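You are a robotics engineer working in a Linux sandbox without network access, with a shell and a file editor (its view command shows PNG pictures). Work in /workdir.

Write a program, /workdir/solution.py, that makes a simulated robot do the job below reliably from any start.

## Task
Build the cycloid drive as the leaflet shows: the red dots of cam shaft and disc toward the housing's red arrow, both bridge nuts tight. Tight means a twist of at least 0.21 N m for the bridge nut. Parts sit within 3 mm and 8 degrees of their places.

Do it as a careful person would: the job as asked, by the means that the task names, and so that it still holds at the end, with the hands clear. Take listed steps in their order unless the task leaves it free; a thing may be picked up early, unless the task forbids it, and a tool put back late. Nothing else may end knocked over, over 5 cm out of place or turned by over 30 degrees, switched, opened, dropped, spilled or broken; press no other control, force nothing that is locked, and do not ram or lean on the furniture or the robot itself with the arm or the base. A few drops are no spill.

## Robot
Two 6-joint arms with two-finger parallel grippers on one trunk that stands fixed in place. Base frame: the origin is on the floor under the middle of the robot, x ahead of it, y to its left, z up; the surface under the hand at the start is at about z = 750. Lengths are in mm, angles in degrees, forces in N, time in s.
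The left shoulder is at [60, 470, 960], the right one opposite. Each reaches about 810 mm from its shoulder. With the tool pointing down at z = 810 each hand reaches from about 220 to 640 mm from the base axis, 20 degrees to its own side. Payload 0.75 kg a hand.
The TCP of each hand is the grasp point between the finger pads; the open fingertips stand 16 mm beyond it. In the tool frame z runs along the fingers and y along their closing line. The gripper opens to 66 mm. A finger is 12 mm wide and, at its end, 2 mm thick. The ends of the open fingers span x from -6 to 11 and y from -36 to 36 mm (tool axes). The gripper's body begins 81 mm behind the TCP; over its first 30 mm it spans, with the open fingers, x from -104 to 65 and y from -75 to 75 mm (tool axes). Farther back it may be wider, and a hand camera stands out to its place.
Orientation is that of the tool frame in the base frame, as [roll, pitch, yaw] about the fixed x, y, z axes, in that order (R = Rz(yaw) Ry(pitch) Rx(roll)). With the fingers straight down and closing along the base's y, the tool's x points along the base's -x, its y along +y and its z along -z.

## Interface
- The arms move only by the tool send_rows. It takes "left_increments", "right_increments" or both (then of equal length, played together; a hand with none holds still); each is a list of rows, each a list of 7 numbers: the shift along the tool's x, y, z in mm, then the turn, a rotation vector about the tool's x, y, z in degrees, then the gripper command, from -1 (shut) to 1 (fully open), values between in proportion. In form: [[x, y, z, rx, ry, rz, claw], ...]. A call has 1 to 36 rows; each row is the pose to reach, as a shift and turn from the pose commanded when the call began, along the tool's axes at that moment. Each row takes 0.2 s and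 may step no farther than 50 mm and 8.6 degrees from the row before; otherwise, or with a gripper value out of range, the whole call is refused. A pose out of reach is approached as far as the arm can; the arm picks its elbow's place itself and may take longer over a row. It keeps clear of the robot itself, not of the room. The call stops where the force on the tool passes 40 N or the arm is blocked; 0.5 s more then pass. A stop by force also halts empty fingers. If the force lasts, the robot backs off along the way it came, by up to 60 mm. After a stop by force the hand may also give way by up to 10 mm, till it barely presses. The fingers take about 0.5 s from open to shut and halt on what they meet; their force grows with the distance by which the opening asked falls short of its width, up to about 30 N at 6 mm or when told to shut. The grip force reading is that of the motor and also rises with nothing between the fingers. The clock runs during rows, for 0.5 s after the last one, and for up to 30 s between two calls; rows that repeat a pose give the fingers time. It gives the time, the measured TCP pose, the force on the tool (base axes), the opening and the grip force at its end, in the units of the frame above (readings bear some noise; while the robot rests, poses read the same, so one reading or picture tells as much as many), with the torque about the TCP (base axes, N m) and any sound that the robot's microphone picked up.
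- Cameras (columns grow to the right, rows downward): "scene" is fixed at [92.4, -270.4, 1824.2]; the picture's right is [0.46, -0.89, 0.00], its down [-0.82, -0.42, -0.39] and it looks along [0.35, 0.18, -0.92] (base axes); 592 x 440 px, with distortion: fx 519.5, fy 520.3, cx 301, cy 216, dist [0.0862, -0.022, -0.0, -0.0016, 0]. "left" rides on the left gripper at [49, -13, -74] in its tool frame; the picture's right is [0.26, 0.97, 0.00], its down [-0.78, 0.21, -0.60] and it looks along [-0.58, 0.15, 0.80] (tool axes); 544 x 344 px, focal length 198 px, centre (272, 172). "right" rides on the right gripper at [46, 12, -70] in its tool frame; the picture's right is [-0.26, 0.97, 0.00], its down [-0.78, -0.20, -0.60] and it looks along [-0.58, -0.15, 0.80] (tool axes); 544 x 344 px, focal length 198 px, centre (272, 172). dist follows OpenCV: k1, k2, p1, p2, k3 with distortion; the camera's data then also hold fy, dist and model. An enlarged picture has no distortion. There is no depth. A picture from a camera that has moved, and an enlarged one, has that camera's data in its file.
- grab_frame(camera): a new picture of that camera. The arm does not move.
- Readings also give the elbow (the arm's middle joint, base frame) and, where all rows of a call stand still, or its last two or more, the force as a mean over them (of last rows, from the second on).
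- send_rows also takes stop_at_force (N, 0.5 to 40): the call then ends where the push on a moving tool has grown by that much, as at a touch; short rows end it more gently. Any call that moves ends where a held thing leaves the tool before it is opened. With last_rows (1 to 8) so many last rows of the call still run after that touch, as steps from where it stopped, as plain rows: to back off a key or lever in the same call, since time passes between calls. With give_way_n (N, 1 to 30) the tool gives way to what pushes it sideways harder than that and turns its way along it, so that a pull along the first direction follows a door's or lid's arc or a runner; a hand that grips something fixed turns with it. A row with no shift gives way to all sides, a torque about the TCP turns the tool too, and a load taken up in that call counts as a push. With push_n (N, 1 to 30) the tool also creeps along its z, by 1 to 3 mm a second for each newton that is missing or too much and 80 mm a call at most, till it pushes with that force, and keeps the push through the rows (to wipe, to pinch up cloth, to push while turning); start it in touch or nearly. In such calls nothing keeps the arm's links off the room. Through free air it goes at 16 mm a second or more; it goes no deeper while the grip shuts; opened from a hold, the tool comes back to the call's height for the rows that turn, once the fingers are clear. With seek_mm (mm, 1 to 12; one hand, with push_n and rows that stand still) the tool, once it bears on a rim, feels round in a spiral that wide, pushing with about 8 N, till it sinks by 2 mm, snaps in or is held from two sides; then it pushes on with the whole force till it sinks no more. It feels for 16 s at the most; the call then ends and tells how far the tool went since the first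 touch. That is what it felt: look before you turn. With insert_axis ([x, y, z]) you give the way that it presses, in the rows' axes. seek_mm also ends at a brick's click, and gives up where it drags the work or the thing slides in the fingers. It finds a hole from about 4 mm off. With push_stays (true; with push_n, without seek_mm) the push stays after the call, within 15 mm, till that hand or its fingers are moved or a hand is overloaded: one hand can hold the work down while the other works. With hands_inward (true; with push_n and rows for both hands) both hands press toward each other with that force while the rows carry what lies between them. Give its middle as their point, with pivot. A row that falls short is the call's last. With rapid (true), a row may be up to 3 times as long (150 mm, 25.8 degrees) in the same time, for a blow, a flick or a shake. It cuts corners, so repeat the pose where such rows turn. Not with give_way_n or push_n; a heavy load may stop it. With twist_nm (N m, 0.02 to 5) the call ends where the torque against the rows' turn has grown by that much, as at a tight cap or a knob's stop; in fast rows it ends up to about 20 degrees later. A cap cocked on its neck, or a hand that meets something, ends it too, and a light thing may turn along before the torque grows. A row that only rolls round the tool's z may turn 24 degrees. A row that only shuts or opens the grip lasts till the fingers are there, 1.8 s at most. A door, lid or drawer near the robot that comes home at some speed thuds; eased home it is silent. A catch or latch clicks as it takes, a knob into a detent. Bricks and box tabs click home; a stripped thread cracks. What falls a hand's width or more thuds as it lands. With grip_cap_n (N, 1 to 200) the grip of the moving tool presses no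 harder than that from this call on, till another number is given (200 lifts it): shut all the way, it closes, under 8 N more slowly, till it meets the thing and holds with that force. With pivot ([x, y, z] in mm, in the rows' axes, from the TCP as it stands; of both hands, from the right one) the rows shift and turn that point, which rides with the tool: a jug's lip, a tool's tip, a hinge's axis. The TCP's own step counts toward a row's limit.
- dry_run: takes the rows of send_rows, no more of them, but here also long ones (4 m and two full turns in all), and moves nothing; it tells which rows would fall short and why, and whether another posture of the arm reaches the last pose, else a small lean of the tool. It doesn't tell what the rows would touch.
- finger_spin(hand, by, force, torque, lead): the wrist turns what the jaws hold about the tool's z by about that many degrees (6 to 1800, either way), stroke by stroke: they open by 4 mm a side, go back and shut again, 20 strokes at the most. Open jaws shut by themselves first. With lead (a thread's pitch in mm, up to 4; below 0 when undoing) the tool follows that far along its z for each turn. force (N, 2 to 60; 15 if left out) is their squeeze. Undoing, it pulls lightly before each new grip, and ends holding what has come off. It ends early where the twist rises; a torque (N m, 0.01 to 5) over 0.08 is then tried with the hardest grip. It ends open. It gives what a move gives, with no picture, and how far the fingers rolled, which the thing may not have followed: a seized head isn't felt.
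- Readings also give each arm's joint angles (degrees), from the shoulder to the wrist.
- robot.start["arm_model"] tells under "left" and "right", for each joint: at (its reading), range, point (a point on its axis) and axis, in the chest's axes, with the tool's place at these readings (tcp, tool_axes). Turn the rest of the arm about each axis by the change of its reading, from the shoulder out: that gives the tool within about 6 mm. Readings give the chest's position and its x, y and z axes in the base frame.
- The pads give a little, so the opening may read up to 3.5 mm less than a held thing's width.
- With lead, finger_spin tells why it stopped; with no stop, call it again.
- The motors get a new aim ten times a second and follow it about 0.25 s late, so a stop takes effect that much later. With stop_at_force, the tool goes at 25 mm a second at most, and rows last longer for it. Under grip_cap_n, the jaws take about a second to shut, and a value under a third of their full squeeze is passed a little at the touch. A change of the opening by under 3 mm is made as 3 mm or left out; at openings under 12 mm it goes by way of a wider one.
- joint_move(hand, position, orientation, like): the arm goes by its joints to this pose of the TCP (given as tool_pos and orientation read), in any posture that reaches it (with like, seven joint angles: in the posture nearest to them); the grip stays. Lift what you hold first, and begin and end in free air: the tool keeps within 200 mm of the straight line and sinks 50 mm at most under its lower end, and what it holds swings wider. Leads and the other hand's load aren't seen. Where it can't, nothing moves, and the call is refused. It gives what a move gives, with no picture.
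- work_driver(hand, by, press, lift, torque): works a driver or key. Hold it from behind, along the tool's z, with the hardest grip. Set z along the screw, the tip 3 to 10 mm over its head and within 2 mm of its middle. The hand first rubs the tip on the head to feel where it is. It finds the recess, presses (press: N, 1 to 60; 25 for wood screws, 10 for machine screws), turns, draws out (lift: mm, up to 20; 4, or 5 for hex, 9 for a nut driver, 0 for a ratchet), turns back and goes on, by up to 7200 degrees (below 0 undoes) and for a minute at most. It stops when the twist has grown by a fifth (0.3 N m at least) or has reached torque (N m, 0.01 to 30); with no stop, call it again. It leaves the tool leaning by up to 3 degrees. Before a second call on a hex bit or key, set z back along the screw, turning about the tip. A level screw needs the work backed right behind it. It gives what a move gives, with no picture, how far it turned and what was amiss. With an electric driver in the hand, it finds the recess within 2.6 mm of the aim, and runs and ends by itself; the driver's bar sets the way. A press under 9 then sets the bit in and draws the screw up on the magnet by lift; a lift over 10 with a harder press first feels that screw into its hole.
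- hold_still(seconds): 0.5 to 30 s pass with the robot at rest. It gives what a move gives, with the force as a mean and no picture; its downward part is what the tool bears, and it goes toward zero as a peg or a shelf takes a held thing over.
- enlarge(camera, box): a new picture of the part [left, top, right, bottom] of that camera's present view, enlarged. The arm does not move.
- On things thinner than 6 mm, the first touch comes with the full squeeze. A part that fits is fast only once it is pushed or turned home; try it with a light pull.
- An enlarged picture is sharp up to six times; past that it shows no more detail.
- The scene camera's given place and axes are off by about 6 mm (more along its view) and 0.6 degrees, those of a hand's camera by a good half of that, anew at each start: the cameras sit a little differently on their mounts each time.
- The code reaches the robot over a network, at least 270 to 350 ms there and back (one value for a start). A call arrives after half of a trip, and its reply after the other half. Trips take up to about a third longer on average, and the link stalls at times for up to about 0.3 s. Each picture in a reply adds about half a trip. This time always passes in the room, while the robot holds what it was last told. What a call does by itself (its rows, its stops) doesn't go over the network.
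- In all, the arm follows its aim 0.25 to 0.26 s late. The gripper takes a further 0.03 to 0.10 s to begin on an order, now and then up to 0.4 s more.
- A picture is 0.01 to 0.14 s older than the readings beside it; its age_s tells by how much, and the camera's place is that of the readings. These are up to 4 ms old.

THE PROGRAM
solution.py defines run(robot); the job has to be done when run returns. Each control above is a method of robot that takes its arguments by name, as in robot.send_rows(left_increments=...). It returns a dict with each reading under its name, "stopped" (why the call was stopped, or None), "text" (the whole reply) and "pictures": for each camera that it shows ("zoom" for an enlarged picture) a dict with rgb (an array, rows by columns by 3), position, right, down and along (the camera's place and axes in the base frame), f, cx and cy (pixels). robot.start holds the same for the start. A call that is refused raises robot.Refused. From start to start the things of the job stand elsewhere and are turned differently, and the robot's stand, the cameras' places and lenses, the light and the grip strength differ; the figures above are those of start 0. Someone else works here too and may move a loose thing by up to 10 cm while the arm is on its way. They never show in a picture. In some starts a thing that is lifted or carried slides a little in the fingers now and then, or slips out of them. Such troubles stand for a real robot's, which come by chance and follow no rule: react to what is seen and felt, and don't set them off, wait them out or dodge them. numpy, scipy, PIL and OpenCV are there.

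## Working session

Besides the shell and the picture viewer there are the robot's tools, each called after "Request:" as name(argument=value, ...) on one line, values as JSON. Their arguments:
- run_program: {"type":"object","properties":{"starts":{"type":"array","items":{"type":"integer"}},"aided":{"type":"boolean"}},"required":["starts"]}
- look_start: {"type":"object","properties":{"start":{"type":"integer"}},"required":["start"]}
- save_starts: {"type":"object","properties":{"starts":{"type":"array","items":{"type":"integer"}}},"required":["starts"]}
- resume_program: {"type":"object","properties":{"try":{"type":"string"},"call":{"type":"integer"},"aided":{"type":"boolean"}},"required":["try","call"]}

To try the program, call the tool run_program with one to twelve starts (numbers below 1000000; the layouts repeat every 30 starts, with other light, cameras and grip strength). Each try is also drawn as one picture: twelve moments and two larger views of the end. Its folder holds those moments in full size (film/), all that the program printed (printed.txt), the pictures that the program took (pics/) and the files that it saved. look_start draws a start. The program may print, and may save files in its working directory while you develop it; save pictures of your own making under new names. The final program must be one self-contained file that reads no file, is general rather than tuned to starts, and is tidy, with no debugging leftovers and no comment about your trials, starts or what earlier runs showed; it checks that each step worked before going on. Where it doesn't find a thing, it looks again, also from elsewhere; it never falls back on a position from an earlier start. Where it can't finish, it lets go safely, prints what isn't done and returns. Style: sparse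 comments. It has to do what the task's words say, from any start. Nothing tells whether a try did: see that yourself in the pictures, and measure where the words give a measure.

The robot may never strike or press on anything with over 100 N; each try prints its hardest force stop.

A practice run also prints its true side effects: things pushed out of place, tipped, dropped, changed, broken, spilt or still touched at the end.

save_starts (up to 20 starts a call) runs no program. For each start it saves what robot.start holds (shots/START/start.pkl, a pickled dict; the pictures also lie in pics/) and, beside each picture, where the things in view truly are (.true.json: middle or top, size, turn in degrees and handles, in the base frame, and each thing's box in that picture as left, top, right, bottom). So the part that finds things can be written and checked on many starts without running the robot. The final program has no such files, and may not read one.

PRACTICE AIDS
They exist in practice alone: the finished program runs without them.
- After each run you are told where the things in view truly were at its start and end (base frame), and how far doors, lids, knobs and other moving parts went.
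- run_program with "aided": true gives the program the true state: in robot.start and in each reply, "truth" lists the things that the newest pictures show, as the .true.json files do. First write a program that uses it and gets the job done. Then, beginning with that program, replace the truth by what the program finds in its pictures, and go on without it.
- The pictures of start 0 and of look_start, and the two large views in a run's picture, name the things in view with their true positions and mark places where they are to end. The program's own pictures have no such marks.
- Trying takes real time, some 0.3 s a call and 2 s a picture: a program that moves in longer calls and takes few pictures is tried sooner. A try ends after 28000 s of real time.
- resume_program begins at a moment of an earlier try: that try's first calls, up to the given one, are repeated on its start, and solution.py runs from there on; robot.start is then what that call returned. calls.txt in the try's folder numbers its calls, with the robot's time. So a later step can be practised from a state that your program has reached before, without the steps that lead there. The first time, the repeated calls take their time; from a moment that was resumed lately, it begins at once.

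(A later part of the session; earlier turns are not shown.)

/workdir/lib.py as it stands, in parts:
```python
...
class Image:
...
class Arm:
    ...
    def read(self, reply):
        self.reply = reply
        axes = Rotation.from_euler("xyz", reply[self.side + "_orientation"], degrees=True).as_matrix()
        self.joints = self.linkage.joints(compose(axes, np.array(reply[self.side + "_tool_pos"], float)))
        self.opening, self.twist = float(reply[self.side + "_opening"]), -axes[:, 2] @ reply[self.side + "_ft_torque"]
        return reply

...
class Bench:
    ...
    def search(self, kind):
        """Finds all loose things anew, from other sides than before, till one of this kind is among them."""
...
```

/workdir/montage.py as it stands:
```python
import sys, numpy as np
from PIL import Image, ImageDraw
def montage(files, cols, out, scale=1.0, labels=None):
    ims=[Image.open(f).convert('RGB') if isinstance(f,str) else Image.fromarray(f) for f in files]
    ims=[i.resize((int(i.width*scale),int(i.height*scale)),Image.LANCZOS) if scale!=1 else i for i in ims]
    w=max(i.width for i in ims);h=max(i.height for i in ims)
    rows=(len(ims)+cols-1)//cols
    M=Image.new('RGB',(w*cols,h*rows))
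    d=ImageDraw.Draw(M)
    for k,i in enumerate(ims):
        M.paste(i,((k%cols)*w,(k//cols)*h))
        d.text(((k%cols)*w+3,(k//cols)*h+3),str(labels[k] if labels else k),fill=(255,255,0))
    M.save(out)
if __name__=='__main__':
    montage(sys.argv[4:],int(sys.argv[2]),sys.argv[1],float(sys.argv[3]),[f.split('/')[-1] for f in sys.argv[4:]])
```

```bash
cd /workdir; python3 montage.py v/m.png 3 0.9 runs/050_start141/k170_*.jpg runs/050_start141/k171_*.jpg runs/050_start141/k172_*.jpg runs/050_start141/k173_*.jpg runs/050_start141/k175_*.jpg runs/050_start141/k17[67]_*.jpg; grep -H "  bar " runs/050_start*/trace.txt | awk '{print substr($1,15,3),$7,$9,$11,$13}' | tr '\n' ';'
```

```text
140 0.95 1.00 9.4 31.1;140 0.97 1.00 9.5 0.6;140 0.95 1.00 11.5 -4.2;140 0.96 1.00 11.4 -6.5;140 0.97 1.00 9.8 -0.7;140 0.98 1.00 9.6 0.1;141 0.96 1.00 10.0 0.6;141 0.96 1.00 10.8 -1.6;141 0.94 1.00 10.5 -2.8;141 0.92 1.00 9.1 -1.1;141 0.96 1.00 9.1 -19.3;141 0.93 1.00 8.8 -19.0;141 0.91 1.00 9.1 -0.4;141 0.96 1.00 9.1 -1.5;142 0.95 1.00 9.9 1.2;142 0.92 1.00 11.7 2.0;142 0.94 1.00 11.2 0.7;142 0.97 1.00 9.8 0.7;143 0.96 1.00 9.5 1.2;143 0.95 1.00 11.8 2.7;143 0.95 1.00 11.3 2.5;143 0.94 1.00 10.3 2.8;144 0.95 1.00 8.8 0.1;144 0.89 1.00 11.0 0.9;144 0.90 1.00 10.5 0.2;144 0.94 1.00 9.5 0.1;145 0.97 1.00 10.0 1.5;145 0.87 1.00 12.5 2.0;145 0.94 1.00 11.6 -11.9;145 0.97 1.00 10.3 -0.1;145 0.98 1.00 8.7 -0.4;146 0.98 1.00 9.4 -0.3;146 0.93 1.00 11.8 -1.1;146 0.93 1.00 11.2 -1.6;146 0.95 1.00 8.8 -1.2;147 0.96 1.00 9.0 -0.5;147 0.96 1.00 11.6 4.0;147 0.93 1.00 10.5 4.1;147 0.96 1.00 9.3 -0.1;147 0.95 1.00 9.5 -0.6;148 0.93 1.00 9.5 -60.6;148 0.93 1.00 9.9 -0.0;148 0.97 1.00 12.4 -1.4;148 0.94 1.00 10.8 3.2;148 0.92 1.00 9.6 0.2;148 0.95 1.00 8.7 -0.2;149 0.87 1.00 10.5 0.8;149 0.96 1.00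 11.7 1.9;149 0.97 1.00 11.5 0.6;149 0.97 1.00 10.0 -1.1;150 0.94 1.00 10.8 -1.7;150 0.94 1.00 8.7 -3.0;150 0.94 1.00 10.9 -4.1;150 0.95 1.00 8.6 0.2;150 0.96 1.00 9.8 0.3;151 0.95 1.00 9.6 -0.3;151 0.78 1.00 11.7 0.0;151 0.96 1.00 10.9 -11.9;151 0.96 1.00 10.1 -0.5;151 0.96 1.00 8.8 -1.1;
```

View /workdir/v/m.png

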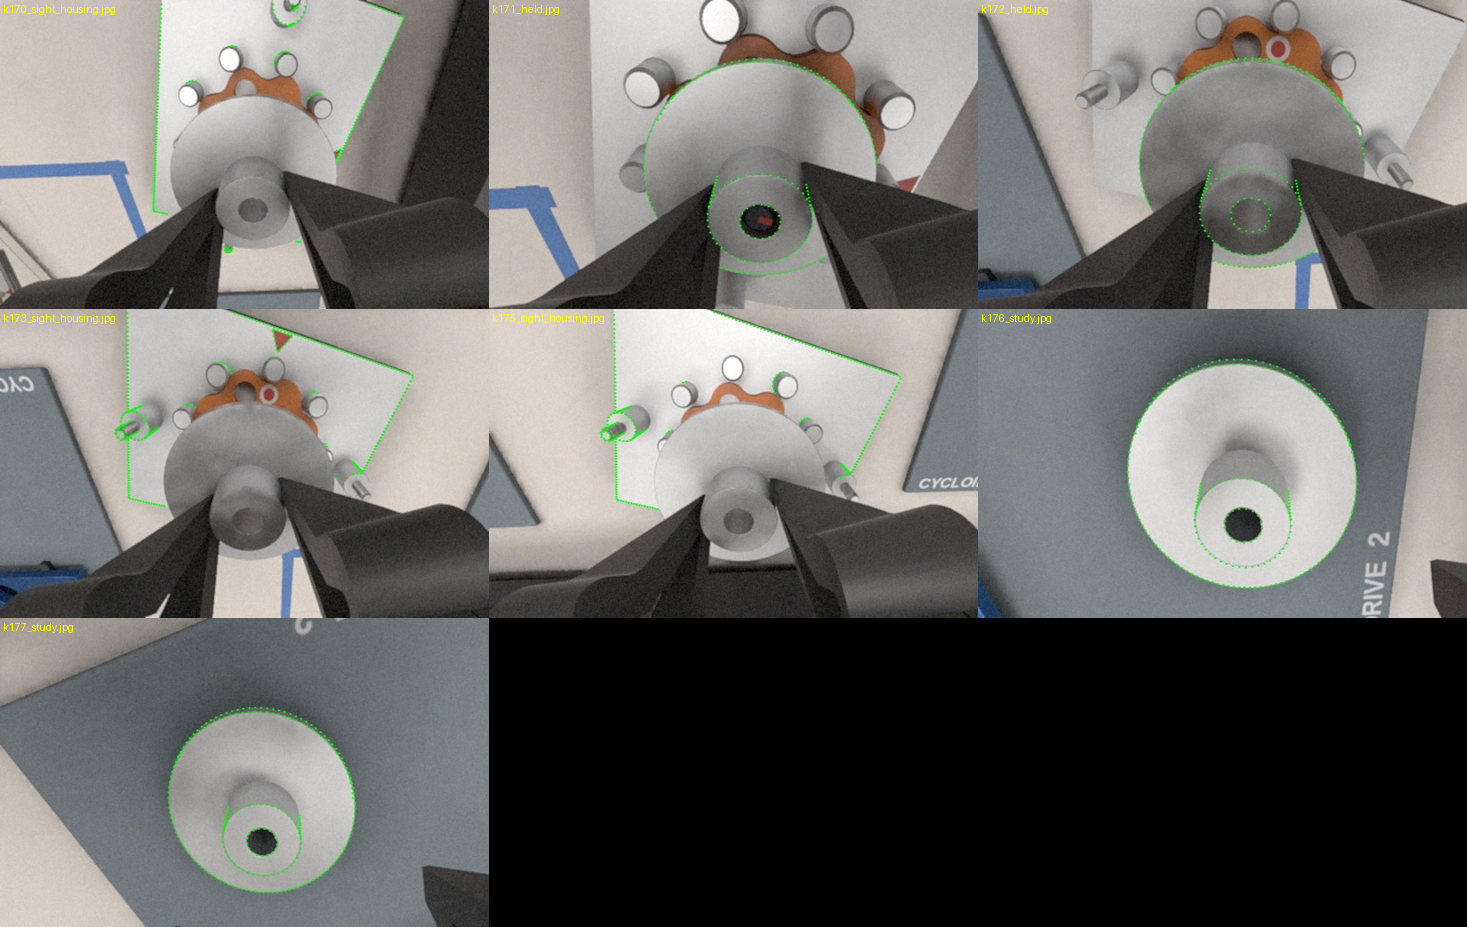

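```bash
cd /workdir; ls runs/050_start141 | grep -v "^k[0-9]\|^state_\|^bar_" ; ls runs/050_start141/film; sed -n '893,903p' runs/050_start141/calls.txt | cut -c1-300; grep -n "ASTRAY" runs/050_start141/trace.txt | cut -c1-900; ls runs/050_start141/pics | tail -5;  cat runs/050_start141/printed.txt | head -20
```

```text
calls.txt
film
film.png
pics
printed.txt
solution.py
trace.txt
00_0s.png
01_52s.png
02_135s.png
03_218s.png
04_451s.png
05_703s.png
06_971s.png
07_1200s.png
08_1638s.png
09_2024s.png
10_2626s.png
11_2875s.png
893 1771.8 s enlarge
894 1773.7 s send_rows
895 1775.5 s send_rows
896 1777.2 s send_rows
897 1778.9 s send_rows
898 1780.6 s send_rows
899 1782.2 s send_rows
900 1783.9 s send_rows
901 1785.9 s send_rows
902 1788.2 s send_rows
903 1789.2 s joint_move
403:  1334 #663 ASTRAY left 14 from [-54.  63.  55.  15.  79.   9.] aim [-67.  61.  35.   1.  76.  -6.] is [-54.  56.  52.  15.  88.  11.] rep [ 54.5  44.6   0.   62.8 -14.9  88.4 -11.1] ["left joints allow a turn about the tool's z of: [160.0, -180.0]", 'stopped in row 7 (left hand): the held thing left the tool; the commanded pose is now the measured one']
506:  1576 #795 ASTRAY right 21 from [ 13.  15. 133.  -2.  32.  10.] aim [60. 40. 73. -1. 67. -9.] is [ 13.  -1. 127.  -2.  54.  10.] rep [ 13.3 -12.1   0.  138.3  -1.7  53.9   9.6] ["right joints allow a turn about the tool's z of: [160.0, -180.0]", 'stopped in row 8 (right hand): the held thing left the tool; the commanded pose is now the measured one']
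580:  1786 #901 ASTRAY right 10 from [58. 43. 72.  3. 66. 48.] aim [59. 48. 73.  3. 66. 47.] is [58. 43. 72.  3. 66. 48.] rep [58.  32.   0.  83.   2.9 66.1 47.4] ["right joints allow a turn about the tool's z of: [120.0, -220.0]", 'stops so far: 2, the hardest at 40 N', 'stopped in row 7 (right hand): the force on the tool passed its limit at 40 N (the readings are from after the stop); the commanded pose is now the measured one']
719:  2042 #1039 ASTRAY right 19 from [ 22.  39.  97.  -1.  44. -63.] aim [68. 34. 86. -0. 60. -2.] is [ 22.  29.  93.  -1.  58. -63.] rep [ 22.1  17.5   0.  104.3  -1.2  57.9 -63.5] ["right joints allow a turn about the tool's z of: [230.0, -110.0]", 'stops so far: 3, the hardest at 40 N', 'stopped in row 7 (right hand): the held thing left the tool; the commanded pose is now the measured one']
781:  2202 #1124 ASTRAY left 36 from [-62.  56.  50.   0.  74. 149.] aim [ -61.   52.   49.    0.   76. -103.] is [-62.  55.  49.   0.  76. 149.] rep [  61.7   43.7    0.    60.4   -0.4   76.1 -148.7] ["left joints allow a turn about the tool's z of: [20.0, -320.0]", 'stops so far: 3, the hardest at 40 N', 'stopped in row 5 (left hand): the held thing left the tool; the commanded pose is now the measured one']
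995_zoom.png
997_zoom.json
997_zoom.png
999_zoom.json
999_zoom.png
The drive is built and both nuts are tight.
```

```bash
cd /workdir; cat src/50_room.py src/70_plan.py
```

```text
# ---------------------------------------------------------------- room to move

CLUTTER = TABLE + 68


def own_frame():
    """The plate that the arms stand on, and their feet."""
    shape = Shape()
    shape.solids = [block((0, -700, TABLE), (178, 700, 833))]
    for y in (470, -470):
        shape.rod(120, TABLE, 843, (60, y)).rod(98, TABLE, 900, (60, y))
    return shape, np.eye(4)


OWN_FRAME = own_frame()


class Terrain:
    """The height of everything on the table, to tell where a hand may go."""

    ORIGIN, SIZE = np.array([60.0, -760.0]), (760, 1520)
    LEAFLET_LEAN, LEAFLET_HEIGHT = 0.45, 270.0

    def __init__(self, bodies, leaflet=np.inf, sides=(-np.inf, np.inf)):
        x, y = (np.arange(count) + first for count, first in zip(self.SIZE, self.ORIGIN))
        self.heights = np.full(self.SIZE, TABLE, np.float32)
        self.heights[:, (y < sides[0]) | (y > sides[1])] = CLUTTER
        wall = TABLE + np.clip((x - leaflet) / self.LEAFLET_LEAN, 0, self.LEAFLET_HEIGHT)
        np.maximum(self.heights, wall[:, None], out=self.heights)
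        for shape, pose in [OWN_FRAME] + bodies:
            for solid in shape.solids:
                self.paint(solid, pose)
        self.widened = {0: self.heights}

    def paint(self, solid, pose):
        corners = carry(pose, solid.corners)[:, :2] - self.ORIGIN
        low = np.clip(np.floor(corners.min(0)), 0, self.SIZE).astype(int)
        high = np.clip(np.ceil(corners.max(0)) + 1, 0, self.SIZE).astype(int)
        x, y = np.ogrid[low[0]:high[0], low[1]:high[1]]
        planes = solid.planes @ inverse(pose)
        steep = np.where(np.abs(planes[:, 2]) < 1e-4, 1e-4, planes[:, 2])
        z = -((x[..., None] + self.ORIGIN[0]) * planes[:, 0] + (y[..., None] + self.ORIGIN[1]) * planes[:, 1]
              + planes[:, 3] - 0.3) / steep
        top, bottom = z[..., steep > 0].min(-1), z[..., steep < 0].max(-1)
        window = self.heights[low[0]:high[0], low[1]:high[1]]
        window[:] = np.where(top >= bottom, np.maximum(window, top - 0.3), window)

    def height(self, points, margin=0):
        """The greatest height within margin of each point."""
        if margin not in self.widened:
            kernel = cv2.getStructuringElement(cv2.MORPH_ELLIPSE if margin < 8 else cv2.MORPH_RECT,
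                                               (2 * margin + 1,) * 2)
            self.widened[margin] = cv2.dilate(self.heights, kernel)
        cells = np.clip(np.rint(points[..., :2] - self.ORIGIN).astype(int), 0, np.array(self.SIZE) - 1)
        return self.widened[margin][cells[..., 0], cells[..., 1]]

    def headroom(self, poses, points, margin, floor=TABLE):
        """For each pose, how far the lowest of these points stays above what is beneath it."""
        placed = np.swapaxes(poses[..., :3, :3] @ points.T, -1, -2) + poses[..., None, :3, 3]
        return (placed[..., 2] - np.maximum(self.height(placed, margin), floor)).min(-1)


def hull_points(arm):
    points = [finger_points(max(arm.opening, (arm.claw + 1) * FULL_OPENING / 2))[::2], BODY_POINTS]
    if arm.load:
        corners = arm.load.corners
        points += [corners[::len(corners) // 80 + 1], carry(arm.load.pose, arm.load.shape.points[::4])]
    return np.concatenate(points)


def raised(arm, pose, rise):
    """The joints for the pose that much higher, drawn in where it would be out of reach."""
    pose = shift(Z * rise) @ pose
    inward = unit((arm.linkage.shoulder - pose[:3, 3]) * [1, 1, 0])
    for pull in range(0, 100, 2):
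        joints = arm.joints_for(shift(inward * pull) @ pose)
        if joints[2] >= LOWEST[2] - 5 * DEG and joints[1] <= HIGHEST[1] + DEG:
            break
    return np.clip(joints, LOWEST - 5 * DEG, HIGHEST + 3 * DEG)


def travel(arm, terrain, goal):
    """Goes straight up, across above anything that may stand on the table, and down to the goal's joints."""
    points, ends = hull_points(arm), (arm.tool, arm.pose_at(goal))
    lows = np.array([carry(pose, points)[:, 2].min() for pose in ends])
    options = []
    for level in CLUTTER + np.array([25, 40, 55, 75, 100, 130, 165, 200]):
        rises = np.maximum(level - lows, 0)
        first, last = (raised(arm, pose, rise) for pose, rise in zip(ends, rises))
        poses = arm.pose_at(first + np.linspace(0, 1, 40)[:, None] * (last - first))
        options.append((min(terrain.headroom(poses, points, 15, CLUTTER).min(), 18), -level, *rises))
        if options[-1][0] == 18:
            break
    up, down = max(options)[2:]
    legs = [(raised(arm, ends[0], rise), pace) for rise, pace in ((15, 8), (45, 20), (up, 35)) if 1 < rise <= up]
    legs += [(raised(arm, ends[1], rise), pace) for rise, pace in ((down, 45), (30, 30)) if 1 < rise <= down]
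    arm.go(*zip(*legs, (goal, 20 if down > 1 else 45)))


def viewpoint(arm, terrain, point, distance, way):
    """Joints from which the camera sees the point from about that far, and about along way."""
    swing = heading(point - arm.linkage.shoulder)
    yaw, tilt, reach = (v.ravel() for v in np.meshgrid(
        swing + np.arange(-165, 166, 15) * DEG, np.arange(-30, 51, 10) * DEG, (1, 1.2, 1.5, 2)))
    lens = arm.mount[:3, 3]
    ray = unit(np.array([30 if way[2] < -0.55 else -70, arm.aside, TIP]) - lens)
    axes = pointing_down(yaw, tilt)
    poses = compose(axes, point - axes @ lens - (axes @ ray) * (distance * reach)[:, None])
    joints = arm.joints_for(poses)
    cost = (np.arccos(np.clip(axes @ ray @ way, -1, 1)) / (10 * DEG) + 4 * (reach - 1)
            + np.abs(joints - arm.joints).max(1) / (90 * DEG) + np.abs(joints[:, 3]) / (60 * DEG))
    cost += 1e3 * (arm.leeway(joints) < 0) + 1e3 * (terrain.headroom(poses, hull_points(arm), 15, CLUTTER) < 18)
    return joints[cost.argmin()] if cost.min() < 1e3 else None


def slanted(bearing, angle):
    """The way of a look toward bearing, by angle off straight down."""
    return polar(np.sin(angle), bearing, -np.cos(angle))


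def box_around(point, reach, low=0.0, high=0.0):
    return point + lattice((-reach, reach), (-reach, reach), (low, high))


# ---------------------------------------------------------------- choosing grips

TILTS = np.r_[0, np.outer((7, 14, 21, 30, 38, 45, 52, 62, 74, 90), (1, -1)).ravel()] * DEG
SPINS = np.arange(24) * 15 * DEG
SNUG, ROOMY = 7.0, 16.0
NOTCH = 7.5 * DEG


Grip = collections.namedtuple("Grip", "cost arm hold pose width")


def pinches(point, axes, depth, across=PAD_X):
    """Tool poses with these axes, whose fingertips reach past the point by depth."""
    return compose(axes, point - across * axes[..., 0] - (TIP - np.asarray(depth))[..., None] * axes[..., 2])


def round_holds(point, tilts, phase, across=PAD_X):
    depth = np.interp(np.arcsin(np.abs(np.sin(tilts))), (45 * DEG, 90 * DEG), (0.7, 3.5))
    return pinches(point, pointing_down(phase + SPINS, tilts[:, None]), depth[:, None], across)


def holds(kind, phase=0.0):
    """Tool poses in the part's frame that hold it, by tilt and spin."""
    tilts = TILTS[np.abs(TILTS) < (91 if kind.rolls else 31) * DEG]
    if kind is NUT:
        from_below = round_holds(Z * 9.5, tilts[np.abs(tilts) < 56 * DEG] + np.pi, phase)
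        return np.concatenate([round_holds(Z * kind.level, tilts, phase, 1.2), from_below])
    return round_holds(Z * kind.level, tilts, phase)


def makeshifts(kind, phase):
    """Other holds, with their widths, for a part that rolls and lies where the usual ones can't get at it."""
    tilts = np.arange(-140, 141, 10) * DEG
    if kind is SHAFT:
        cam = np.array([ECCENTRIC, 0, (CAM_FOOT + CAM_TOP) / 2])
        return [(18, round_holds(cam, tilts, phase))] + [(10, round_holds(Z * z, tilts, phase)) for z in (35, 42, 51)]
    endwise = pointing_down(phase + SPINS, np.pi / 2) @ about(2, np.array([[1], [-1]]) * np.pi / 2)
    return [(kind.height, pinches(kind.middle, endwise, 2.0))] + [
        (kind.width, round_holds(Z * z, tilts, phase)) for z in (kind.level, kind.height - 4)]


def back_holds(kind):
    """The width and the slanting holds for a part on its back: by two pins, or between the bore and a lobe."""
    tilts = np.array([[-45], [55]]) * DEG
    if kind is FLANGE:
        yaws, width, spots = np.arange(4) * 90 + 22.5, 47.2, [(-17.5, 0, 33.5)]
    else:
        yaws, width, spots = np.arange(8) * 45 + 22.5, 29.0, [(8.5, side * 26.8, 16.5) for side in (1, -1)]
    axes = pointing_down(np.where(tilts < 0, np.pi, 0), tilts)
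    grips = np.concatenate([pinches(np.array(spot), axes, np.zeros((2, 1))) for spot in spots])
    return width, (kind.flip @ compose(about(2, yaws * DEG), np.zeros(3)) @ grips).reshape(-1, 4, 4)


def tilt_of(holds):
    return np.arccos(np.clip(-holds[..., 2, 2], -1, 1))


def strain(arm, terrain, tools, width, rise, steepest=56 * DEG):
    """How ill each tool pose suits the arm and the room; infinite where it can't be taken from rise above."""
    joints = arm.joints_for(tools)
    leeway = np.minimum(arm.leeway(joints), arm.leeway(arm.joints_for(shift(Z * rise) @ tools)) + 3 * DEG)
    cost, good = np.full(leeway.shape, np.inf), (leeway > 0) & (tilt_of(tools) < steepest)
    tools, joints, leeway = tools[good], joints[good], leeway[good]
    swept = np.r_[finger_points(width + SNUG), finger_points(width if width > 20 else 0)[::4]]
    snug, roomy, body = (terrain.headroom(tools, points, margin) for points, margin in (
        (swept, 1), (finger_points(width + ROOMY), 4), (BODY_POINTS, 12)))
    cost[good] = (np.where((snug > 0.3) & (body > 4), 0, np.inf) + 3 * (roomy < 0.3) + 2 * (body < 14)
                  + 2 * np.maximum(1 - leeway / (8 * DEG), 0) + (tilt_of(tools) / (35 * DEG)) ** 2
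                  + (36 * DEG / joints[:, 2]) ** 3 + np.abs(joints[:, 3]) / (90 * DEG)
                  + np.abs(joints[:, 5]) / (240 * DEG))
    for poses, fee, angle in (arm.failures, 3, 25 * DEG), (arm.barred, np.inf, 8 * DEG):
        for pose in poses:
            cost[good] += np.where((np.linalg.norm(tools[:, :3, 3] - pose[:3, 3], axis=1) < 20)
                                   & ((tools[:, :3, :3] * pose[:3, :3]).sum((1, 2)) > 1 + 2 * np.cos(angle)), fee, 0)
    return cost


def best_turn(terrain, thing, angle, arms, grips):
    """The arm and the hold that turn the thing well toward that angle in one grip, and the turns on the way."""
    turns = np.array([turn(Z * spin) for spin in np.linspace(0, angle, int(abs(angle) / NOTCH) + 2)])
    repeats, options = (len(turns) - 1) / np.arange(1, len(turns)), []
    for rank, arm in enumerate(arms):
        cost = strain(arm, terrain, thing.pose @ turns[:, None] @ grips, thing.kind.width, 25)
        cost = np.maximum.accumulate(cost)[1:] + (tilt_of(grips) / (12 * DEG)) ** 2 + 4 * repeats[:, None] + rank
        last, hold = np.unravel_index(cost.argmin(), cost.shape)
        options.append((cost.min(), arm, grips[hold], turns[:last + 2]))
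    cost, *best = min(options, key=lambda item: item[0])
    if cost == np.inf:
        raise Unfinished(f"no grip can turn the {thing.kind.name}")
    return best


def best_tumble(terrain, arm, spots):
    """The pose in which to let go of a part that can't be set down squarely, so that it falls little or upright."""
    kind, tilts = arm.load.kind, np.arange(-68, 69, 4) * DEG
    axes = compose(pointing_down(SPINS[::2], tilts[:, None]).reshape(-1, 3, 3) @ arm.load.pose[:3, :3], np.zeros(3))
    poses = np.array([shift(spot) for spot in spots])[:, None] @ np.array([kind.resting(pose) for pose in axes])
    leans = np.arccos(np.clip(poses[..., 2, 2], -1, 1))
    cost = strain(arm, terrain, shift(2 * Z) @ poses @ inverse(arm.load.pose), arm.load.width, 20, 69 * DEG)
    cost += (np.abs(leans - np.pi / 2) if kind.rolls else np.maximum(leans, 66 * DEG)) / (2 * DEG)
    if cost.min() == np.inf:
        raise Unfinished(f"the {kind.name} can't be put down anywhere")
    return poses[np.unravel_index(cost.argmin(), cost.shape)]


def best_shove(terrain, arms, thing):
    """The cost, arm and poses that take shut fingertips into a part's hole or behind it, and on toward the open."""
    body = np.r_[thing.corners, carry(thing.pose, thing.shape.points)]
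    axes, options = pointing_down(SPINS, TILTS[:7, None]).reshape(-1, 3, 3), []
    holed = thing.kind in (BRIDGE, DISC) and not lies(thing.pose)
    for arm, way, by_hole in itertools.product(arms, polar(1.0, SPINS[::2]), {False, holed}):
        back = (thing.middle - body) @ way
        rear = thing.middle if by_hole else body[back > back.max() - 6].mean(0)
        path = rear + np.outer(np.linspace(0, 45, 4) - 16 * (not by_hole), way)
        path[:, 2] = max(terrain.height(path, 6).max() + 3, rear[2] - 6)
        tools = pinches(path[:, None], axes, 0.0)
        cost = strain(arm, terrain, tools, 0, 20).max(0) + (0 if path[0, 2] < rear[2] + 1 else np.inf)
        cost += sum(np.maximum(terrain.height(body + way * far, room) - body[:, 2], 0).mean()
                    for far, room in ((10, 0), (20, 0), (35, 3), (35, 20)))
        options.append((cost.min() + 3 * (holed and not by_hole), arm, tools[:, cost.argmin()]))
    return min(options, key=lambda item: item[0])


class Seat:
    """A part's final pose in the housing's frame, and the heights above it at which the part meets others."""

    def __init__(self, position, yaw, gates):
        self.pose, self.gates = standing(position + Z * PLATE, yaw), gates


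class Plan:
    """The least strain with which each grip brings a part to a seat, by way of stops where it is put down."""

    def __init__(self, bench, thing, seats, detours):
        self.bench, self.kind, self.terrain = bench, thing.kind, bench.terrain(thing)
        kind, up = thing.kind, thing.pose[2, :3]
        self.holds = holds(kind, heading(up) if kind is SHAFT and norm(up[:2]) > 0.5 else 0.0)
        self.rise, self.housing = max([seat.gates[0] for seat in seats], default=0) + 14, bench.housing.pose
        stops = [(self.housing @ seat.pose, 0, seat) for seat in seats]
        if detours:
            spots = bench.free_spots(thing)
            stops += [(shift(spot), 25 if kind is SHAFT else 4, None) for spot in spots]
            if kind.rolls and (up[2] < 0.7 or not seats):
                flat = kind.resting(ON_SIDE)
                stops += [(standing(spot, yaw) @ flat, 8, None) for spot in spots[::3] for yaw in SPINS[::3]]
            if kind is NUT and up[2] < -0.7:
                stops += [(shift(spot) @ kind.flip, 4, None) for spot in spots[::3]]
        if thing.origin is not None:
            stops.append((thing.origin, 4 if kind is BRIDGE else 40, None))
        if not stops:
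            raise Unfinished(f"there is no room for the {kind.name}")
        nodes = []
        for pose, fee, seat in stops:
            table = self.table(self.terrain, pose, self.rise if seat else 20)
            if seat and kind is NUT:
                table = np.max([np.roll(table, k, -1) for k in range(6)], 0)
            for k, spin in enumerate(SPINS):
                wrong = abs(wrap(spin, kind.period)) if kind.period else 0
                value = np.inf if not seat else 0 if wrong < DEG else 3 + wrong if kind is SHAFT else np.inf
                if value < np.inf or not seat and (wrong < DEG or kind is not BRIDGE):
                    nodes.append((pose @ turn(Z * spin), np.roll(table, -k, -1), fee, value, seat))
        self.poses, costs, self.fees, self.values, self.seats = (np.array(column) for column in zip(*nodes))
        self.seated = np.array([seat is not None for seat in self.seats])
        awkward = self.seated[:, None, None, None] * (tilt_of(self.holds) / kind.slant) ** 2
        for _ in range(4 if detours else 1):
            self.onward = (costs + awkward + (self.fees + self.values)[:, None, None, None]).min(0)
            self.values = np.where(self.seated, self.values, (costs + self.onward).min((1, 2, 3)))

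    def table(self, terrain, pose, rise):
        cost = np.array([strain(arm, terrain, pose @ self.holds, self.kind.width, rise) for arm in self.bench.arms])
        if self.kind is BRIDGE:
            cost[..., np.abs(np.cos(SPINS)) > 0.01] = np.inf
        return cost

    def either_end(self, thing):
        poses = [thing.pose] + [thing.pose @ self.kind.flip] * self.kind.reversible
        return [pose @ turn(Z * heading(pose[2])) if self.kind.reversible and lies(pose) else pose for pose in poses]

    def best_grip(self, thing):
        """How to pick the thing up. The grip's pose is the thing's, with the end up that suits."""
        terrain, options = self.bench.terrain(thing), []
        for pose in self.either_end(thing):
            cost = self.table(terrain, pose, 20) + self.onward
            side, *hold = np.unravel_index(cost.argmin(), cost.shape)
            options.append(Grip(cost.min(), self.bench.arms[side], self.holds[tuple(hold)], pose, self.kind.width))
        return min(options, key=lambda grip: grip.cost)

    def any_grip(self, thing):
        """The best grip, or a makeshift if that one is poor. A skewed grip turns the thing as the fingers shut."""
        terrain, options = self.bench.terrain(thing), [self.best_grip(thing)]
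        spares = []
        if self.kind in (DISC, FLANGE) and thing.pose[2, 2] < 0:
            spares = [(0, *back_holds(self.kind))]
        elif self.kind is BRIDGE:
            spares = [(20 + abs(slide), BRIDGE.width, shift(Y * slide) @ np.concatenate(self.holds[:5, 6::12]))
                      for slide in range(-48, 49, 8)]
        for arm, (fee, width, grips) in itertools.product(self.bench.arms, spares):
            cost = strain(arm, terrain, thing.pose @ grips, width, 20) + fee
            options.append(Grip(cost.min(), arm, grips[cost.argmin()], thing.pose, width))
        for skews, poor in ((0,), 20), ((20, -20), 100):
            if min(grip.cost for grip in options) < poor or not self.kind.rolls:
                break
            for arm, pose, skew in itertools.product(self.bench.arms, self.either_end(thing), skews):
                for width, others in makeshifts(self.kind, heading(pose[2])):
                    others = others.reshape(-1, 4, 4)
                    pads = carry(pose, others[:, :3, :3] @ PAD + others[:, :3, 3])
                    tools = compose(about(2, skew * DEG), pads - pads @ about(2, skew * DEG).T) @ pose @ others
                    cost = strain(arm, terrain, tools, width, 20) + 6
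                    options += [Grip(cost[k] + self.best_stop(arm, others[k], width)[0], arm, inverse(pose) @ tools[k],
                                     pose, width) for k in np.argsort(cost)[:2] if cost[k] < np.inf]
        return min(options, key=lambda grip: grip.cost)

    def best_stop(self, arm, hold, width, drop=2.0):
        """Where to take a part in this hold: the cost, a pose, and its seat if it is one."""
        cost = self.fees + self.seated * (tilt_of(hold) / self.kind.slant) ** 2 + np.minimum(
            self.values, np.where(self.seated, np.inf, 100))
        for which, lift, rise in ((self.seated, 0, self.rise), (~self.seated, drop, 20)):
            cost[which] += strain(arm, self.terrain, shift(Z * lift) @ self.poses[which] @ hold, width, rise)
        return cost.min(), self.poses[cost.argmin()], self.seats[cost.argmin()]
```

```bash
cd /workdir; python3 montage.py v/m.png 2 1.0 runs/050_start141/film/08_1638s.png runs/050_start141/film/09_2024s.png runs/050_start141/film/06_971s.png runs/050_start141/film/11_2875s.png; ls runs/050_start141/pics | grep -v json | sort -n | awk -F_ '$1>880 && $1<935' | tr '\n' ' '; python3 -c "
from PIL import Image; print(Image.open('runs/050_start141/film/08_1638s.png').size)"
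```

```text
882_zoom.png 884_zoom.png 886_zoom.png 888_zoom.png 891_zoom.png 893_zoom.png 895_zoom.png 897_zoom.png 899_zoom.png 901_zoom.png 903_zoom.png 905_zoom.png 908_zoom.png 915_zoom.png 923_zoom.png 925_zoom.png 927_zoom.png 929_zoom.png 931_zoom.png (640, 400)
```

View /workdir/v/m.png

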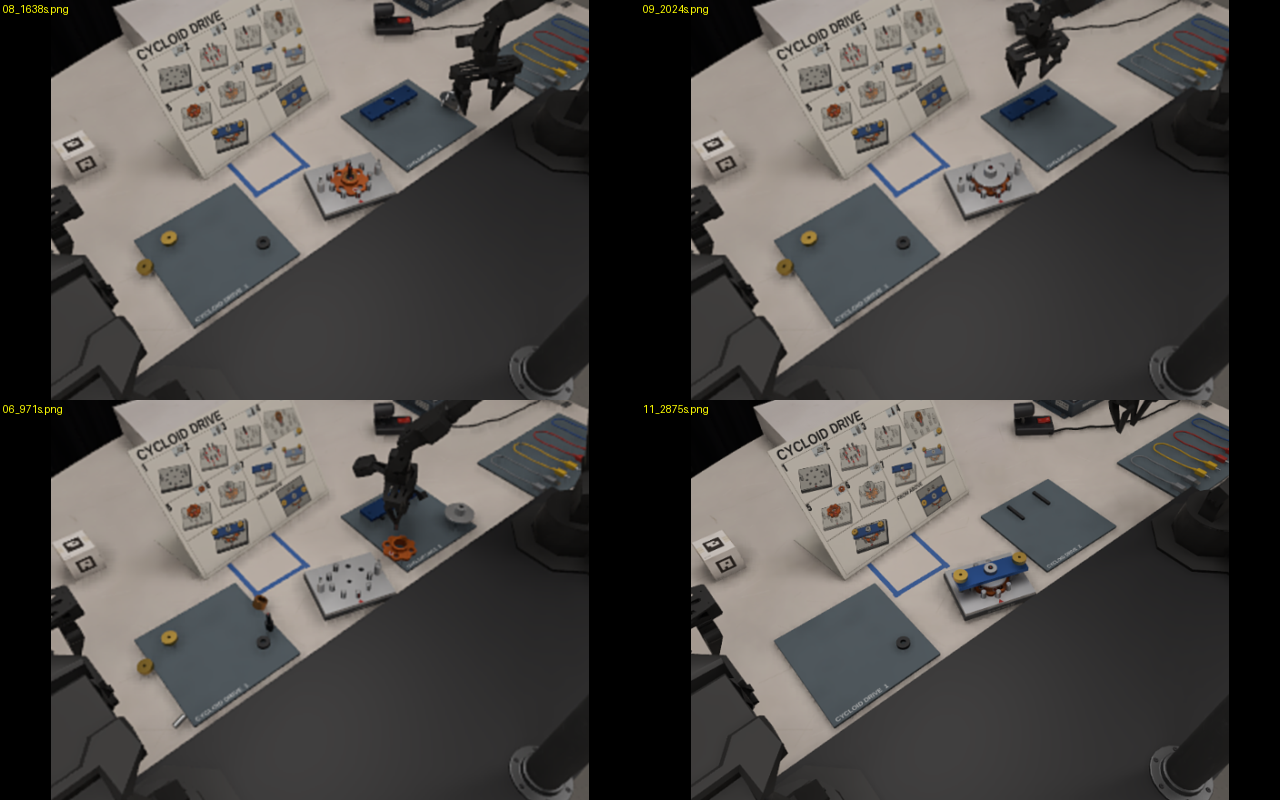

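```bash
cd /workdir; cat > solution.py <<'E'
def show(r):
    for t in r.get('truth',[]):
        if any(n in t['name'] for n in ('shaft','bush','disc','flange','housing')): print(t['name'],t['centre'],t['yaw'],t['tilt'])
    print(r.get('right_tool_pos'))
def run(robot):
    show(robot.start)
    show(robot.grab_frame(camera='scene'))
    rows=[[0,0,-10*k,0,0,0,-1] for k in range(1,5)]+[[15*k,0,-40,0,0,0,-1] for k in range(1,6)]
    robot.send_rows(right_increments=rows)
    show(robot.grab_frame(camera='right'))
    show(robot.grab_frame(camera='scene'))
E
```

```text
(no output)
```

Request:
resume_program(try="runs/050_start141", call=893, aided=true)

```text
start 141: the program ran to its end; ended at 1776 s after 4 calls; force stops 1, the hardest at 40 N; side effects: cd flange is still touched; picture: runs/051_start141/film.png
truly, at the start (base frame, mm): drive housing middle [297.0, -68.0, 786.0], turned -108.0 degrees; ring pin middle [452.0, 245.0, 771.0], turned -53.0 degrees; ring pin middle [281.0, 209.0, 771.0], turned -167.0 degrees; ring pin middle [257.0, 374.0, 756.0], turned 15.0 degrees; ring pin middle [409.0, 201.0, 771.0], turned 179.0 degrees; ring pin middle [386.0, 238.0, 771.0], turned 135.0 degrees; ring pin middle [357.0, 216.0, 771.0], turned 1.0 degrees; ring pin middle [348.0, 374.0, 756.0], turned -9.0 degrees; ring pin middle [248.0, 297.0, 771.0], turned -93.0 degrees; ring pin middle [317.0, 359.0, 771.0], turned -179.0 degrees; cam shaft middle [315.0, 134.0, 786.0], turned 80.0 degrees; bronze bush middle [381.0, 113.0, 765.0], turned -111.0 degrees; lobed disc middle [308.0, -237.0, 768.0], turned -172.0 degrees; output flange middle [288.0, -422.0, 779.0], turned 97.0 degrees; bridge plate middle [435.0, -326.0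, 770.0], turned -91.0 degrees; bridge nut middle [395.0, 369.0, 759.0], turned -93.0 degrees
truly, at the end (base frame, mm): drive housing middle [297.0, -68.0, 786.0], turned -108.0 degrees; ring pin middle [343.0, -67.0, 781.0], turned -76.0 degrees; ring pin middle [303.0, -24.0, 781.0], turned 115.0 degrees; ring pin middle [333.0, -96.0, 781.0], turned 139.0 degrees; ring pin middle [276.0, -108.0, 781.0], turned 168.0 degrees; ring pin middle [255.0, -86.0, 781.0], turned 87.0 degrees; ring pin middle [254.0, -55.0, 781.0], turned -30.0 degrees; ring pin middle [307.0, -113.0, 781.0], turned -122.0 degrees; ring pin middle [273.0, -30.0, 781.0], turned -112.0 degrees; ring pin middle [331.0, -38.0, 781.0], turned 149.0 degrees; cam shaft middle [295.0, -63.0, 811.0], turned -118.0 degrees; bronze bush middle [294.0, -68.0, 786.0], turned -150.0 degrees; lobed disc middle [294.0, -68.0, 786.0], turned -105.0 degrees; output flange middle [225.0, -84.0, 883.0], turned -17.0 degrees; bridge plate middle [435.0, -326.0, 770.0], turned -91.0 degrees; bridge nut middle [394.0, 370.0, 759.0], turned -93.0 degrees
drive housing [297.0, -68.0, 786.0] -108.0 0
cam shaft [295.0, -63.0, 811.0] -118.0 16
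bronze bush [294.0, -68.0, 786.0] -150.0 0
lobed disc [294.0, -68.0, 786.0] -105.0 0
output flange [297.0, -70.0, 852.0] -18.0 0
[299.9, -66.3, 869.7]
drive housing [297.0, -68.0, 786.0] -108.0 0
cam shaft [295.0, -63.0, 811.0] -118.0 16
bronze bush [294.0, -68.0, 786.0] -150.0 0
lobed disc [294.0, -68.0, 786.0] -105.0 0
output flange [297.0, -70.0, 852.0] -18.0 0
None
drive housing [297.0, -68.0, 786.0] -108.0 0
cam shaft [295.0, -63.0, 811.0] -118.0 16
bronze bush [294.0, -68.0, 786.0] -150.0 0
lobed disc [294.0, -68.0, 786.0] -105.0 0
output flange [225.0, -84.0, 883.0] -17.0 1
None
drive housing [297.0, -68.0, 786.0] -108.0 0
cam shaft [295.0, -63.0, 811.0] -118.0 16
bronze bush [294.0, -68.0, 786.0] -150.0 0
lobed disc [294.0, -68.0, 786.0] -105.0 0
output flange [225.0, -84.0, 883.0] -17.0 1
None
```

```bash
cd /workdir; python3 - <<'E'
import glob,re
for f in sorted(glob.glob('runs/0[345]*_start*/trace.txt')):
    L=open(f).read().split('\n'); kind=''
    for i,l in enumerate(L):
        m=re.search(r' grip (left|right) (.*?) \[',l)
        if m: kind=m.group(2)
        if 'STOPPED' in l and 'left the tool' not in l:
            fn=[re.search(r'(\w+) raised',x).group(1) for x in L[i+1:i+7] if ' raised' in x]
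            print(f[5:-10],l.split()[0],kind,fn[:3],re.search(r'(at \d+ N|blocked)',l) and re.search(r'(at \d+ N|blocked)',l).group(0))
E
ls -d runs/0[345]*_start*/trace.txt | wc -l; grep -h "  press \|  wiggle F" runs/050*/trace.txt | grep -o "F\[.*\]" | tr -d 'F[]' | awk '{print int($3/4)*4}' | sort -n | uniq -c
```

```text
037_start43 1973 bridge plate ['insert', 'install'] at 40 N
040_start24 945 bridge nut ['descend', 'set_down'] at 45 N
048_start106 642 ring pin ['wiggle', 'enter', 'seat'] at 40 N
050_start141 1762 output flange ['wiggle', 'press', 'seat'] at 40 N
050_start141 1786 output flange ['enter', 'seat', 'insert'] at 40 N
050_start141 1811 output flange ['enter', 'seat', 'insert'] at 40 N
050_start145 968 lobed disc ['wiggle', 'press', 'seat'] at 41 N
105
     39 0
     24 4
    112 8
     46 12
      3 16
      2 20
```

```bash
cd /workdir; cat src/60_bench.py
```

```text
# ---------------------------------------------------------------- what is on the table

KIT = {BRIDGE: 1, DISC: 1, FLANGE: 1, NUT: 2, BUSH: 1, STAND: 1, SHAFT: 1, PIN: 9}
LOOK_ALIKES = [(BRIDGE,), (DISC,), (FLANGE,), (BUSH, NUT), (STAND,), (SHAFT,), (PIN,)]


class Unfinished(Exception):
    """The job can't go on."""


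class Bench:
    """Where everything is, and the looking that it takes to know it.

    Loose things have poses in the room, fitted ones in the housing's frame.
    """

    def __init__(self, robot):
        self.arms = [Arm(robot, "left"), Arm(robot, "right")]
        self.busy = None
        self.housing, self.mats, self.loose, self.fitted = None, [], [], []
        self.sightings, self.rails, self.bad_spots, self.extent = [], [], [], None

    def assembly(self, pose=None, without=None):
        pose = self.housing.pose if pose is None else pose
        return [Thing(part.kind, pose @ part.pose) for part in self.fitted if part is not without]

    def things(self, without=None):
        fixed = [self.housing] + self.assembly(without=without) if self.housing else []
        return fixed + [thing for thing in self.loose if thing is not without]

    def bodies(self, without=None):
        mats = [(mat.shape, shift(-1.5 * Z) @ mat.pose) for mat in self.mats]
        return [OWN_FRAME] + mats + [thing.body for thing in self.things(without)]

    def ground(self):
        return Terrain([thing.body for thing in self.mats + [self.housing] + self.assembly()])

    def terrain(self, without=None):
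        if self.extent is None:
            return Terrain([], 505)
        corners = np.concatenate([self.extent] + [thing.corners for thing in self.mats + self.things()])
        low, high = self.extent = np.array([corners.min(0), corners.max(0)])
        bodies = [mat.body for mat in self.mats] + self.rails + self.bodies(without)
        return Terrain(bodies, high[0] + 15, (low[1] - 90, high[1] + 90))

    def nearest(self, point):
        return min(self.arms, key=lambda arm: norm(point - arm.linkage.shoulder))

    def rest_joints(self, arm):
        return arm.joints_for(compose(pointing_down(0.0, 0.0), np.array([320, 480 * arm.sign, 985])))

    def use(self, arm):
        """Makes way for this arm by parking the other."""
        if self.busy not in (None, arm):
            travel(self.busy, self.terrain(), self.rest_joints(self.busy))
        self.busy = arm

    def face(self, arm, point, distance, bearing, slant):
        """Brings the camera before the point, if it can. The bearing counts from the arm's own direction."""
        self.use(arm)
        if not arm.load:
            arm.set_opening(FULL_OPENING)
        terrain, way = self.terrain(), slanted(heading(point - arm.linkage.shoulder) + bearing * DEG, slant * DEG)
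        joints = viewpoint(arm, terrain, point, distance, way)
        if joints is not None:
            with contextlib.suppress(Stopped):
                travel(arm, terrain, joints)
                return True
        return False

    def look(self, arm, point, distance, bearing, slant, reach):
        """A view of what is within reach of the point, or None."""
        return arm.picture(box_around(point, reach)) if self.face(arm, point, distance, bearing, slant) else None

    def sweep(self, area, bearings):
        """Views that together show the area once from each bearing."""
        views, points = [], ground_points(*area, 20) + Z * MAT_HEIGHT
        owners = np.array([self.nearest(point).sign for point in points])
        for arm in sorted(self.arms, key=lambda other: other is not self.busy):
            for bearing in bearings:
                left = points[owners == arm.sign]
                while len(left):
                    near = np.linalg.norm(left[:, None] - left, axis=2) < 100
                    if near.sum(1).max() < 6:
                        break
                    gain = near @ near.sum(1) ** -1.0 - np.linalg.norm(left - arm.tool[:3, 3], axis=1) / 2000
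                    centre = left[near[gain.argmax()]].mean(0)
                    view = self.look(arm, centre, 260, bearing, 25, 85)
                    done = np.linalg.norm(left - centre, axis=1) <= np.linalg.norm(left - centre, axis=1).min() + 30
                    if view:
                        views.append(view)
                        done |= view.shows(left, [OWN_FRAME], 25) & view.shows(left + Z * 40, border=15)
                    left = left[~done]
        return views

    def calibrate_camera(self, arm):
        for point in (320, 480), (380, 400), (300, 300):
            self.look(arm, np.array([point[0], point[1] * arm.sign, TABLE]), 300, 0, 10, 200)
            arm.open_to(40)
            fit = search_fingers(arm.picture(carry(arm.tool, box_around(np.zeros(3), 34, -12, TIP))))
            if fit and fit.score > 0.45:
                self.sightings.append(Sighting(fit, None, (0.3, 0.2 * DEG)))
                adjust(self.sightings)
                return

    def find_housing(self):
        points = ground_points(*WORKSPACE + 60, 120) + Z * PLATE
        for point in sorted(points, key=lambda p: norm(p - [370, -70, TABLE])):
            view = self.look(self.nearest(point), point, 290, 0, 10, 110)
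            fit = view and search_housing(view, point, 130)
            if fit and fit.score > 0.55 and fit.share > 0.4:
                self.housing = Thing(HOUSING, upright(fit.pose, TABLE))
                self.sightings.append(Sighting(fit, self.housing, (0.5, 0.15 * DEG)))
                adjust(self.sightings)
                return
        raise Unfinished("the housing was not found")

    def calibrate_arm(self, arm):
        """Learns the arm's errors from views of the housing from all around."""
        count = 0
        for bearing, slant, distance in ((0, 20, 240), (70, 30, 190), (140, 25, 190), (-140, 25, 190),
                                         (-70, 40, 190), (0, 50, 200), (0, 5, 160)):
            centre = self.housing.pose[:3, 3] + Z * PLATE
            view = self.look(arm, centre, distance, bearing, slant, 65 if count else 90)
            fit = view and search_housing(view, centre, 60 if count < 3 else 24)
            if fit and fit.score > 0.55 and fit.share > 0.4:
                self.sightings.append(Sighting(fit, self.housing, (0.5, 0.15 * DEG)))
                adjust(self.sightings)
                count += 1
        return count >= 4

    def survey(self):
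        for arm in self.arms:
            arm.jump(self.rest_joints(arm))
        for arm in self.arms:
            self.calibrate_camera(arm)
        self.find_housing()
        for arm in self.arms[::-1]:
            if not self.calibrate_arm(arm):
                self.find_housing()
                self.calibrate_arm(arm)
        views = self.sweep(WORKSPACE, (50, -50))
        self.mats = search_mats(views)
        for mat in self.mats:
            for view in views:
                if view.shows(carry(mat.pose, mat.shape.points)).mean() > 0.15:
                    sharpen(mat, view, [self.housing.body], 5, (1.5, 0.3 * DEG))
            mat.pose = upright(mat.pose, TABLE)
        self.take_stock(views, TABLE + MAT_HEIGHT + 1)
        self.extent = self.housing.corners

    def sight_housing(self, arm, reach):
        """The housing's pose as the arm's camera sees it from where it is; None if it has been moved."""
        view = arm.picture(box_around(self.housing.pose[:3, 3] + Z * PLATE, reach))
        seen = Thing(HOUSING, self.housing.pose, np.array([3, 3, 0.8]), np.array([0.3, 0.3, 1.5]) * DEG)
        if sharpen(seen, view, [part.body for part in self.assembly()], 7, least=0.5).score <= 0.5:
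            return self.follow_housing(arm)
        self.housing.pose = upright(seen.pose, TABLE)
        return seen.pose

    def follow_housing(self, arm):
        was = self.housing.pose
        for bearing in (0, 70, -70, 140):
            view = self.look(arm, was[:3, 3] + Z * PLATE, 280, bearing, 20, 170)
            if not view:
                continue
            found, fits = [], []
            for pose in (was @ turn(Z * yaw) for yaw in np.arange(-60, 61, 4) * DEG):
                found += match(view, HOUSING.shape, [pose], grid(120, 3), 3, [p.body for p in self.assembly(pose)])
            for _, pose in sorted(found, key=lambda item: -item[0])[:6]:
                seen = Thing(HOUSING, pose, np.array([5, 5, 1]), np.array([0.3, 0.3, 4]) * DEG)
                fits.append(sharpen(seen, view, [part.body for part in self.assembly(pose)], 6))
            best = max(fits, key=lambda fit: fit.score * min(1, 4 * fit.share), default=None)
            if best and best.score > 0.55 and best.share > 0.15:
                self.housing.pose = upright(best.pose, TABLE)
                return
        raise Unfinished("the housing was lost from sight")

    def missing(self, kind):
        held = [arm.load for arm in self.arms if arm.load]
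        return KIT[kind] - sum(thing.kind is kind for thing in self.loose + self.fitted + held)

    def collect(self, kinds, views, area, ceiling, askew=False):
        """Adds the missing parts of these kinds that the views show, with a closer look where in doubt."""
        ground, refuted = self.ground(), []
        found = [thing for kind in kinds if self.missing(kind) for thing in search_parts(
            kind, self.missing(kind), views, ground, self.things(), self.bodies(), area, ceiling, askew)]
        for thing in sorted(found, key=lambda guess: -guess.score):
            if thing.score < 0.36 or len(refuted) > 4:
                return
            settle(thing, ground)
            if not self.missing(thing.kind) or any(clash(thing, other) for other in self.things()):
                continue
            plain = thing.score > 0.62 and ground.height(thing.middle) <= TABLE + MAT_HEIGHT + 1
            if plain or self.study(thing) and not any(clash(thing, other) for other in self.things()):
                self.loose.append(thing)
            else:
                refuted.append(thing)

    def take_stock(self, views, ceiling):
        self.loose = []
        for kinds in LOOK_ALIKES:
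            self.collect(kinds, views, WORKSPACE, ceiling)

    def study(self, thing):
        """Looks closely from two sides, and tells whether the thing is there."""
        arm, others, kind = self.nearest(thing.middle), self.bodies(thing), thing.kind
        views = []
        for bearing in (60, -60, 0, 130):
            view = len(views) < 2 and self.look(arm, thing.middle, 170, bearing, 30, kind.span / 2 + 8)
            if view and view.contour(*thing.body, others)[2] > 0.6:
                views.append(view)
        if not views or scrutinise(thing, views, others) < kind.least:
            return False
        if kind.stain in ("warm", "blue") and not any(view.coarse(thing.middle, 1.0).likely(kind, thing.middle[None])
                                                      for view in views):
            return False
        settle(thing, self.ground())
        if kind is FLANGE and not tipped(thing):
            views = [self.look(arm, carry(thing.pose, Z * 15), 220, bearing, 62, 42) for bearing in (-45, 0, 45)]
            align_flange(thing, [view for view in views if view], others)
        return True

    def search_near(self, kind, point):
        area = np.clip(point[:2] + [[-180], [180]], WORKSPACE[0] - 10, WORKSPACE[1] + 70)
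        views = self.sweep(area, (45, -45))
        for askew in (False, True):
            self.collect([kind], views, area, TABLE + PLATE + NUT_LEVEL + 1, askew)

    def search(self, kind):
        """Finds all loose things anew, from other sides than before, till one of this kind is among them."""
        for bearings in (100, 0), (-100, 30):
            views = self.sweep(WORKSPACE, bearings)
            self.take_stock(views, TABLE + PLATE + 1)
            self.collect([kind], views, WORKSPACE, TABLE + PLATE + NUT_LEVEL + 1, askew=True)
            if any(thing.kind is kind for thing in self.loose):
                return
        raise Unfinished(f"no {kind.name} was found")

    def free_spots(self, thing):
        """Level places with room to put the thing down: some between the arms, and more around the housing."""
        terrain, room = self.terrain(thing), int(thing.kind.span / 2 + 10)
        corners = np.concatenate([other.corners[:, :2] for other in self.mats + [self.housing]])
        planes, points = ConvexHull(corners).equations, ground_points(*WORKSPACE, 10)
        points[:, 2] = terrain.height(points)
        rim = points[:, None] + polar(room - 4, np.arange(12) * np.pi / 6)
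        points = points[((points[:, :2] @ planes[:, :2].T + planes[:, 2]).max(1) < 10)
                        & (terrain.height(rim, 4).max(1) - terrain.height(rim).min(1) < 1)
                        & (terrain.height(points, int(0.7 * room)) < points[:, 2] + 1)
                        & (points[:, 2] < TABLE + MAT_HEIGHT + 1)]
        shafts = [(other.middle, 75) for other in self.loose if other.kind is SHAFT and other is not thing]
        for centre, distance in shafts + [(spot, 25 + room) for spot in self.bad_spots]:
            points = points[np.linalg.norm((points - centre)[:, :2], axis=1) > distance]
        spots, shoulders = [], np.array([arm.linkage.shoulder for arm in self.arms])
        while len(points) and len(spots) < 28:
            centres = shoulders if len(spots) < 8 else self.housing.pose[None, :3, 3]
            spots.append(points[np.linalg.norm(points[:, None] - centres, axis=2).max(1).argmin()])
            points = points[np.linalg.norm(points - spots[-1], axis=1) > 45]
        return spots
```

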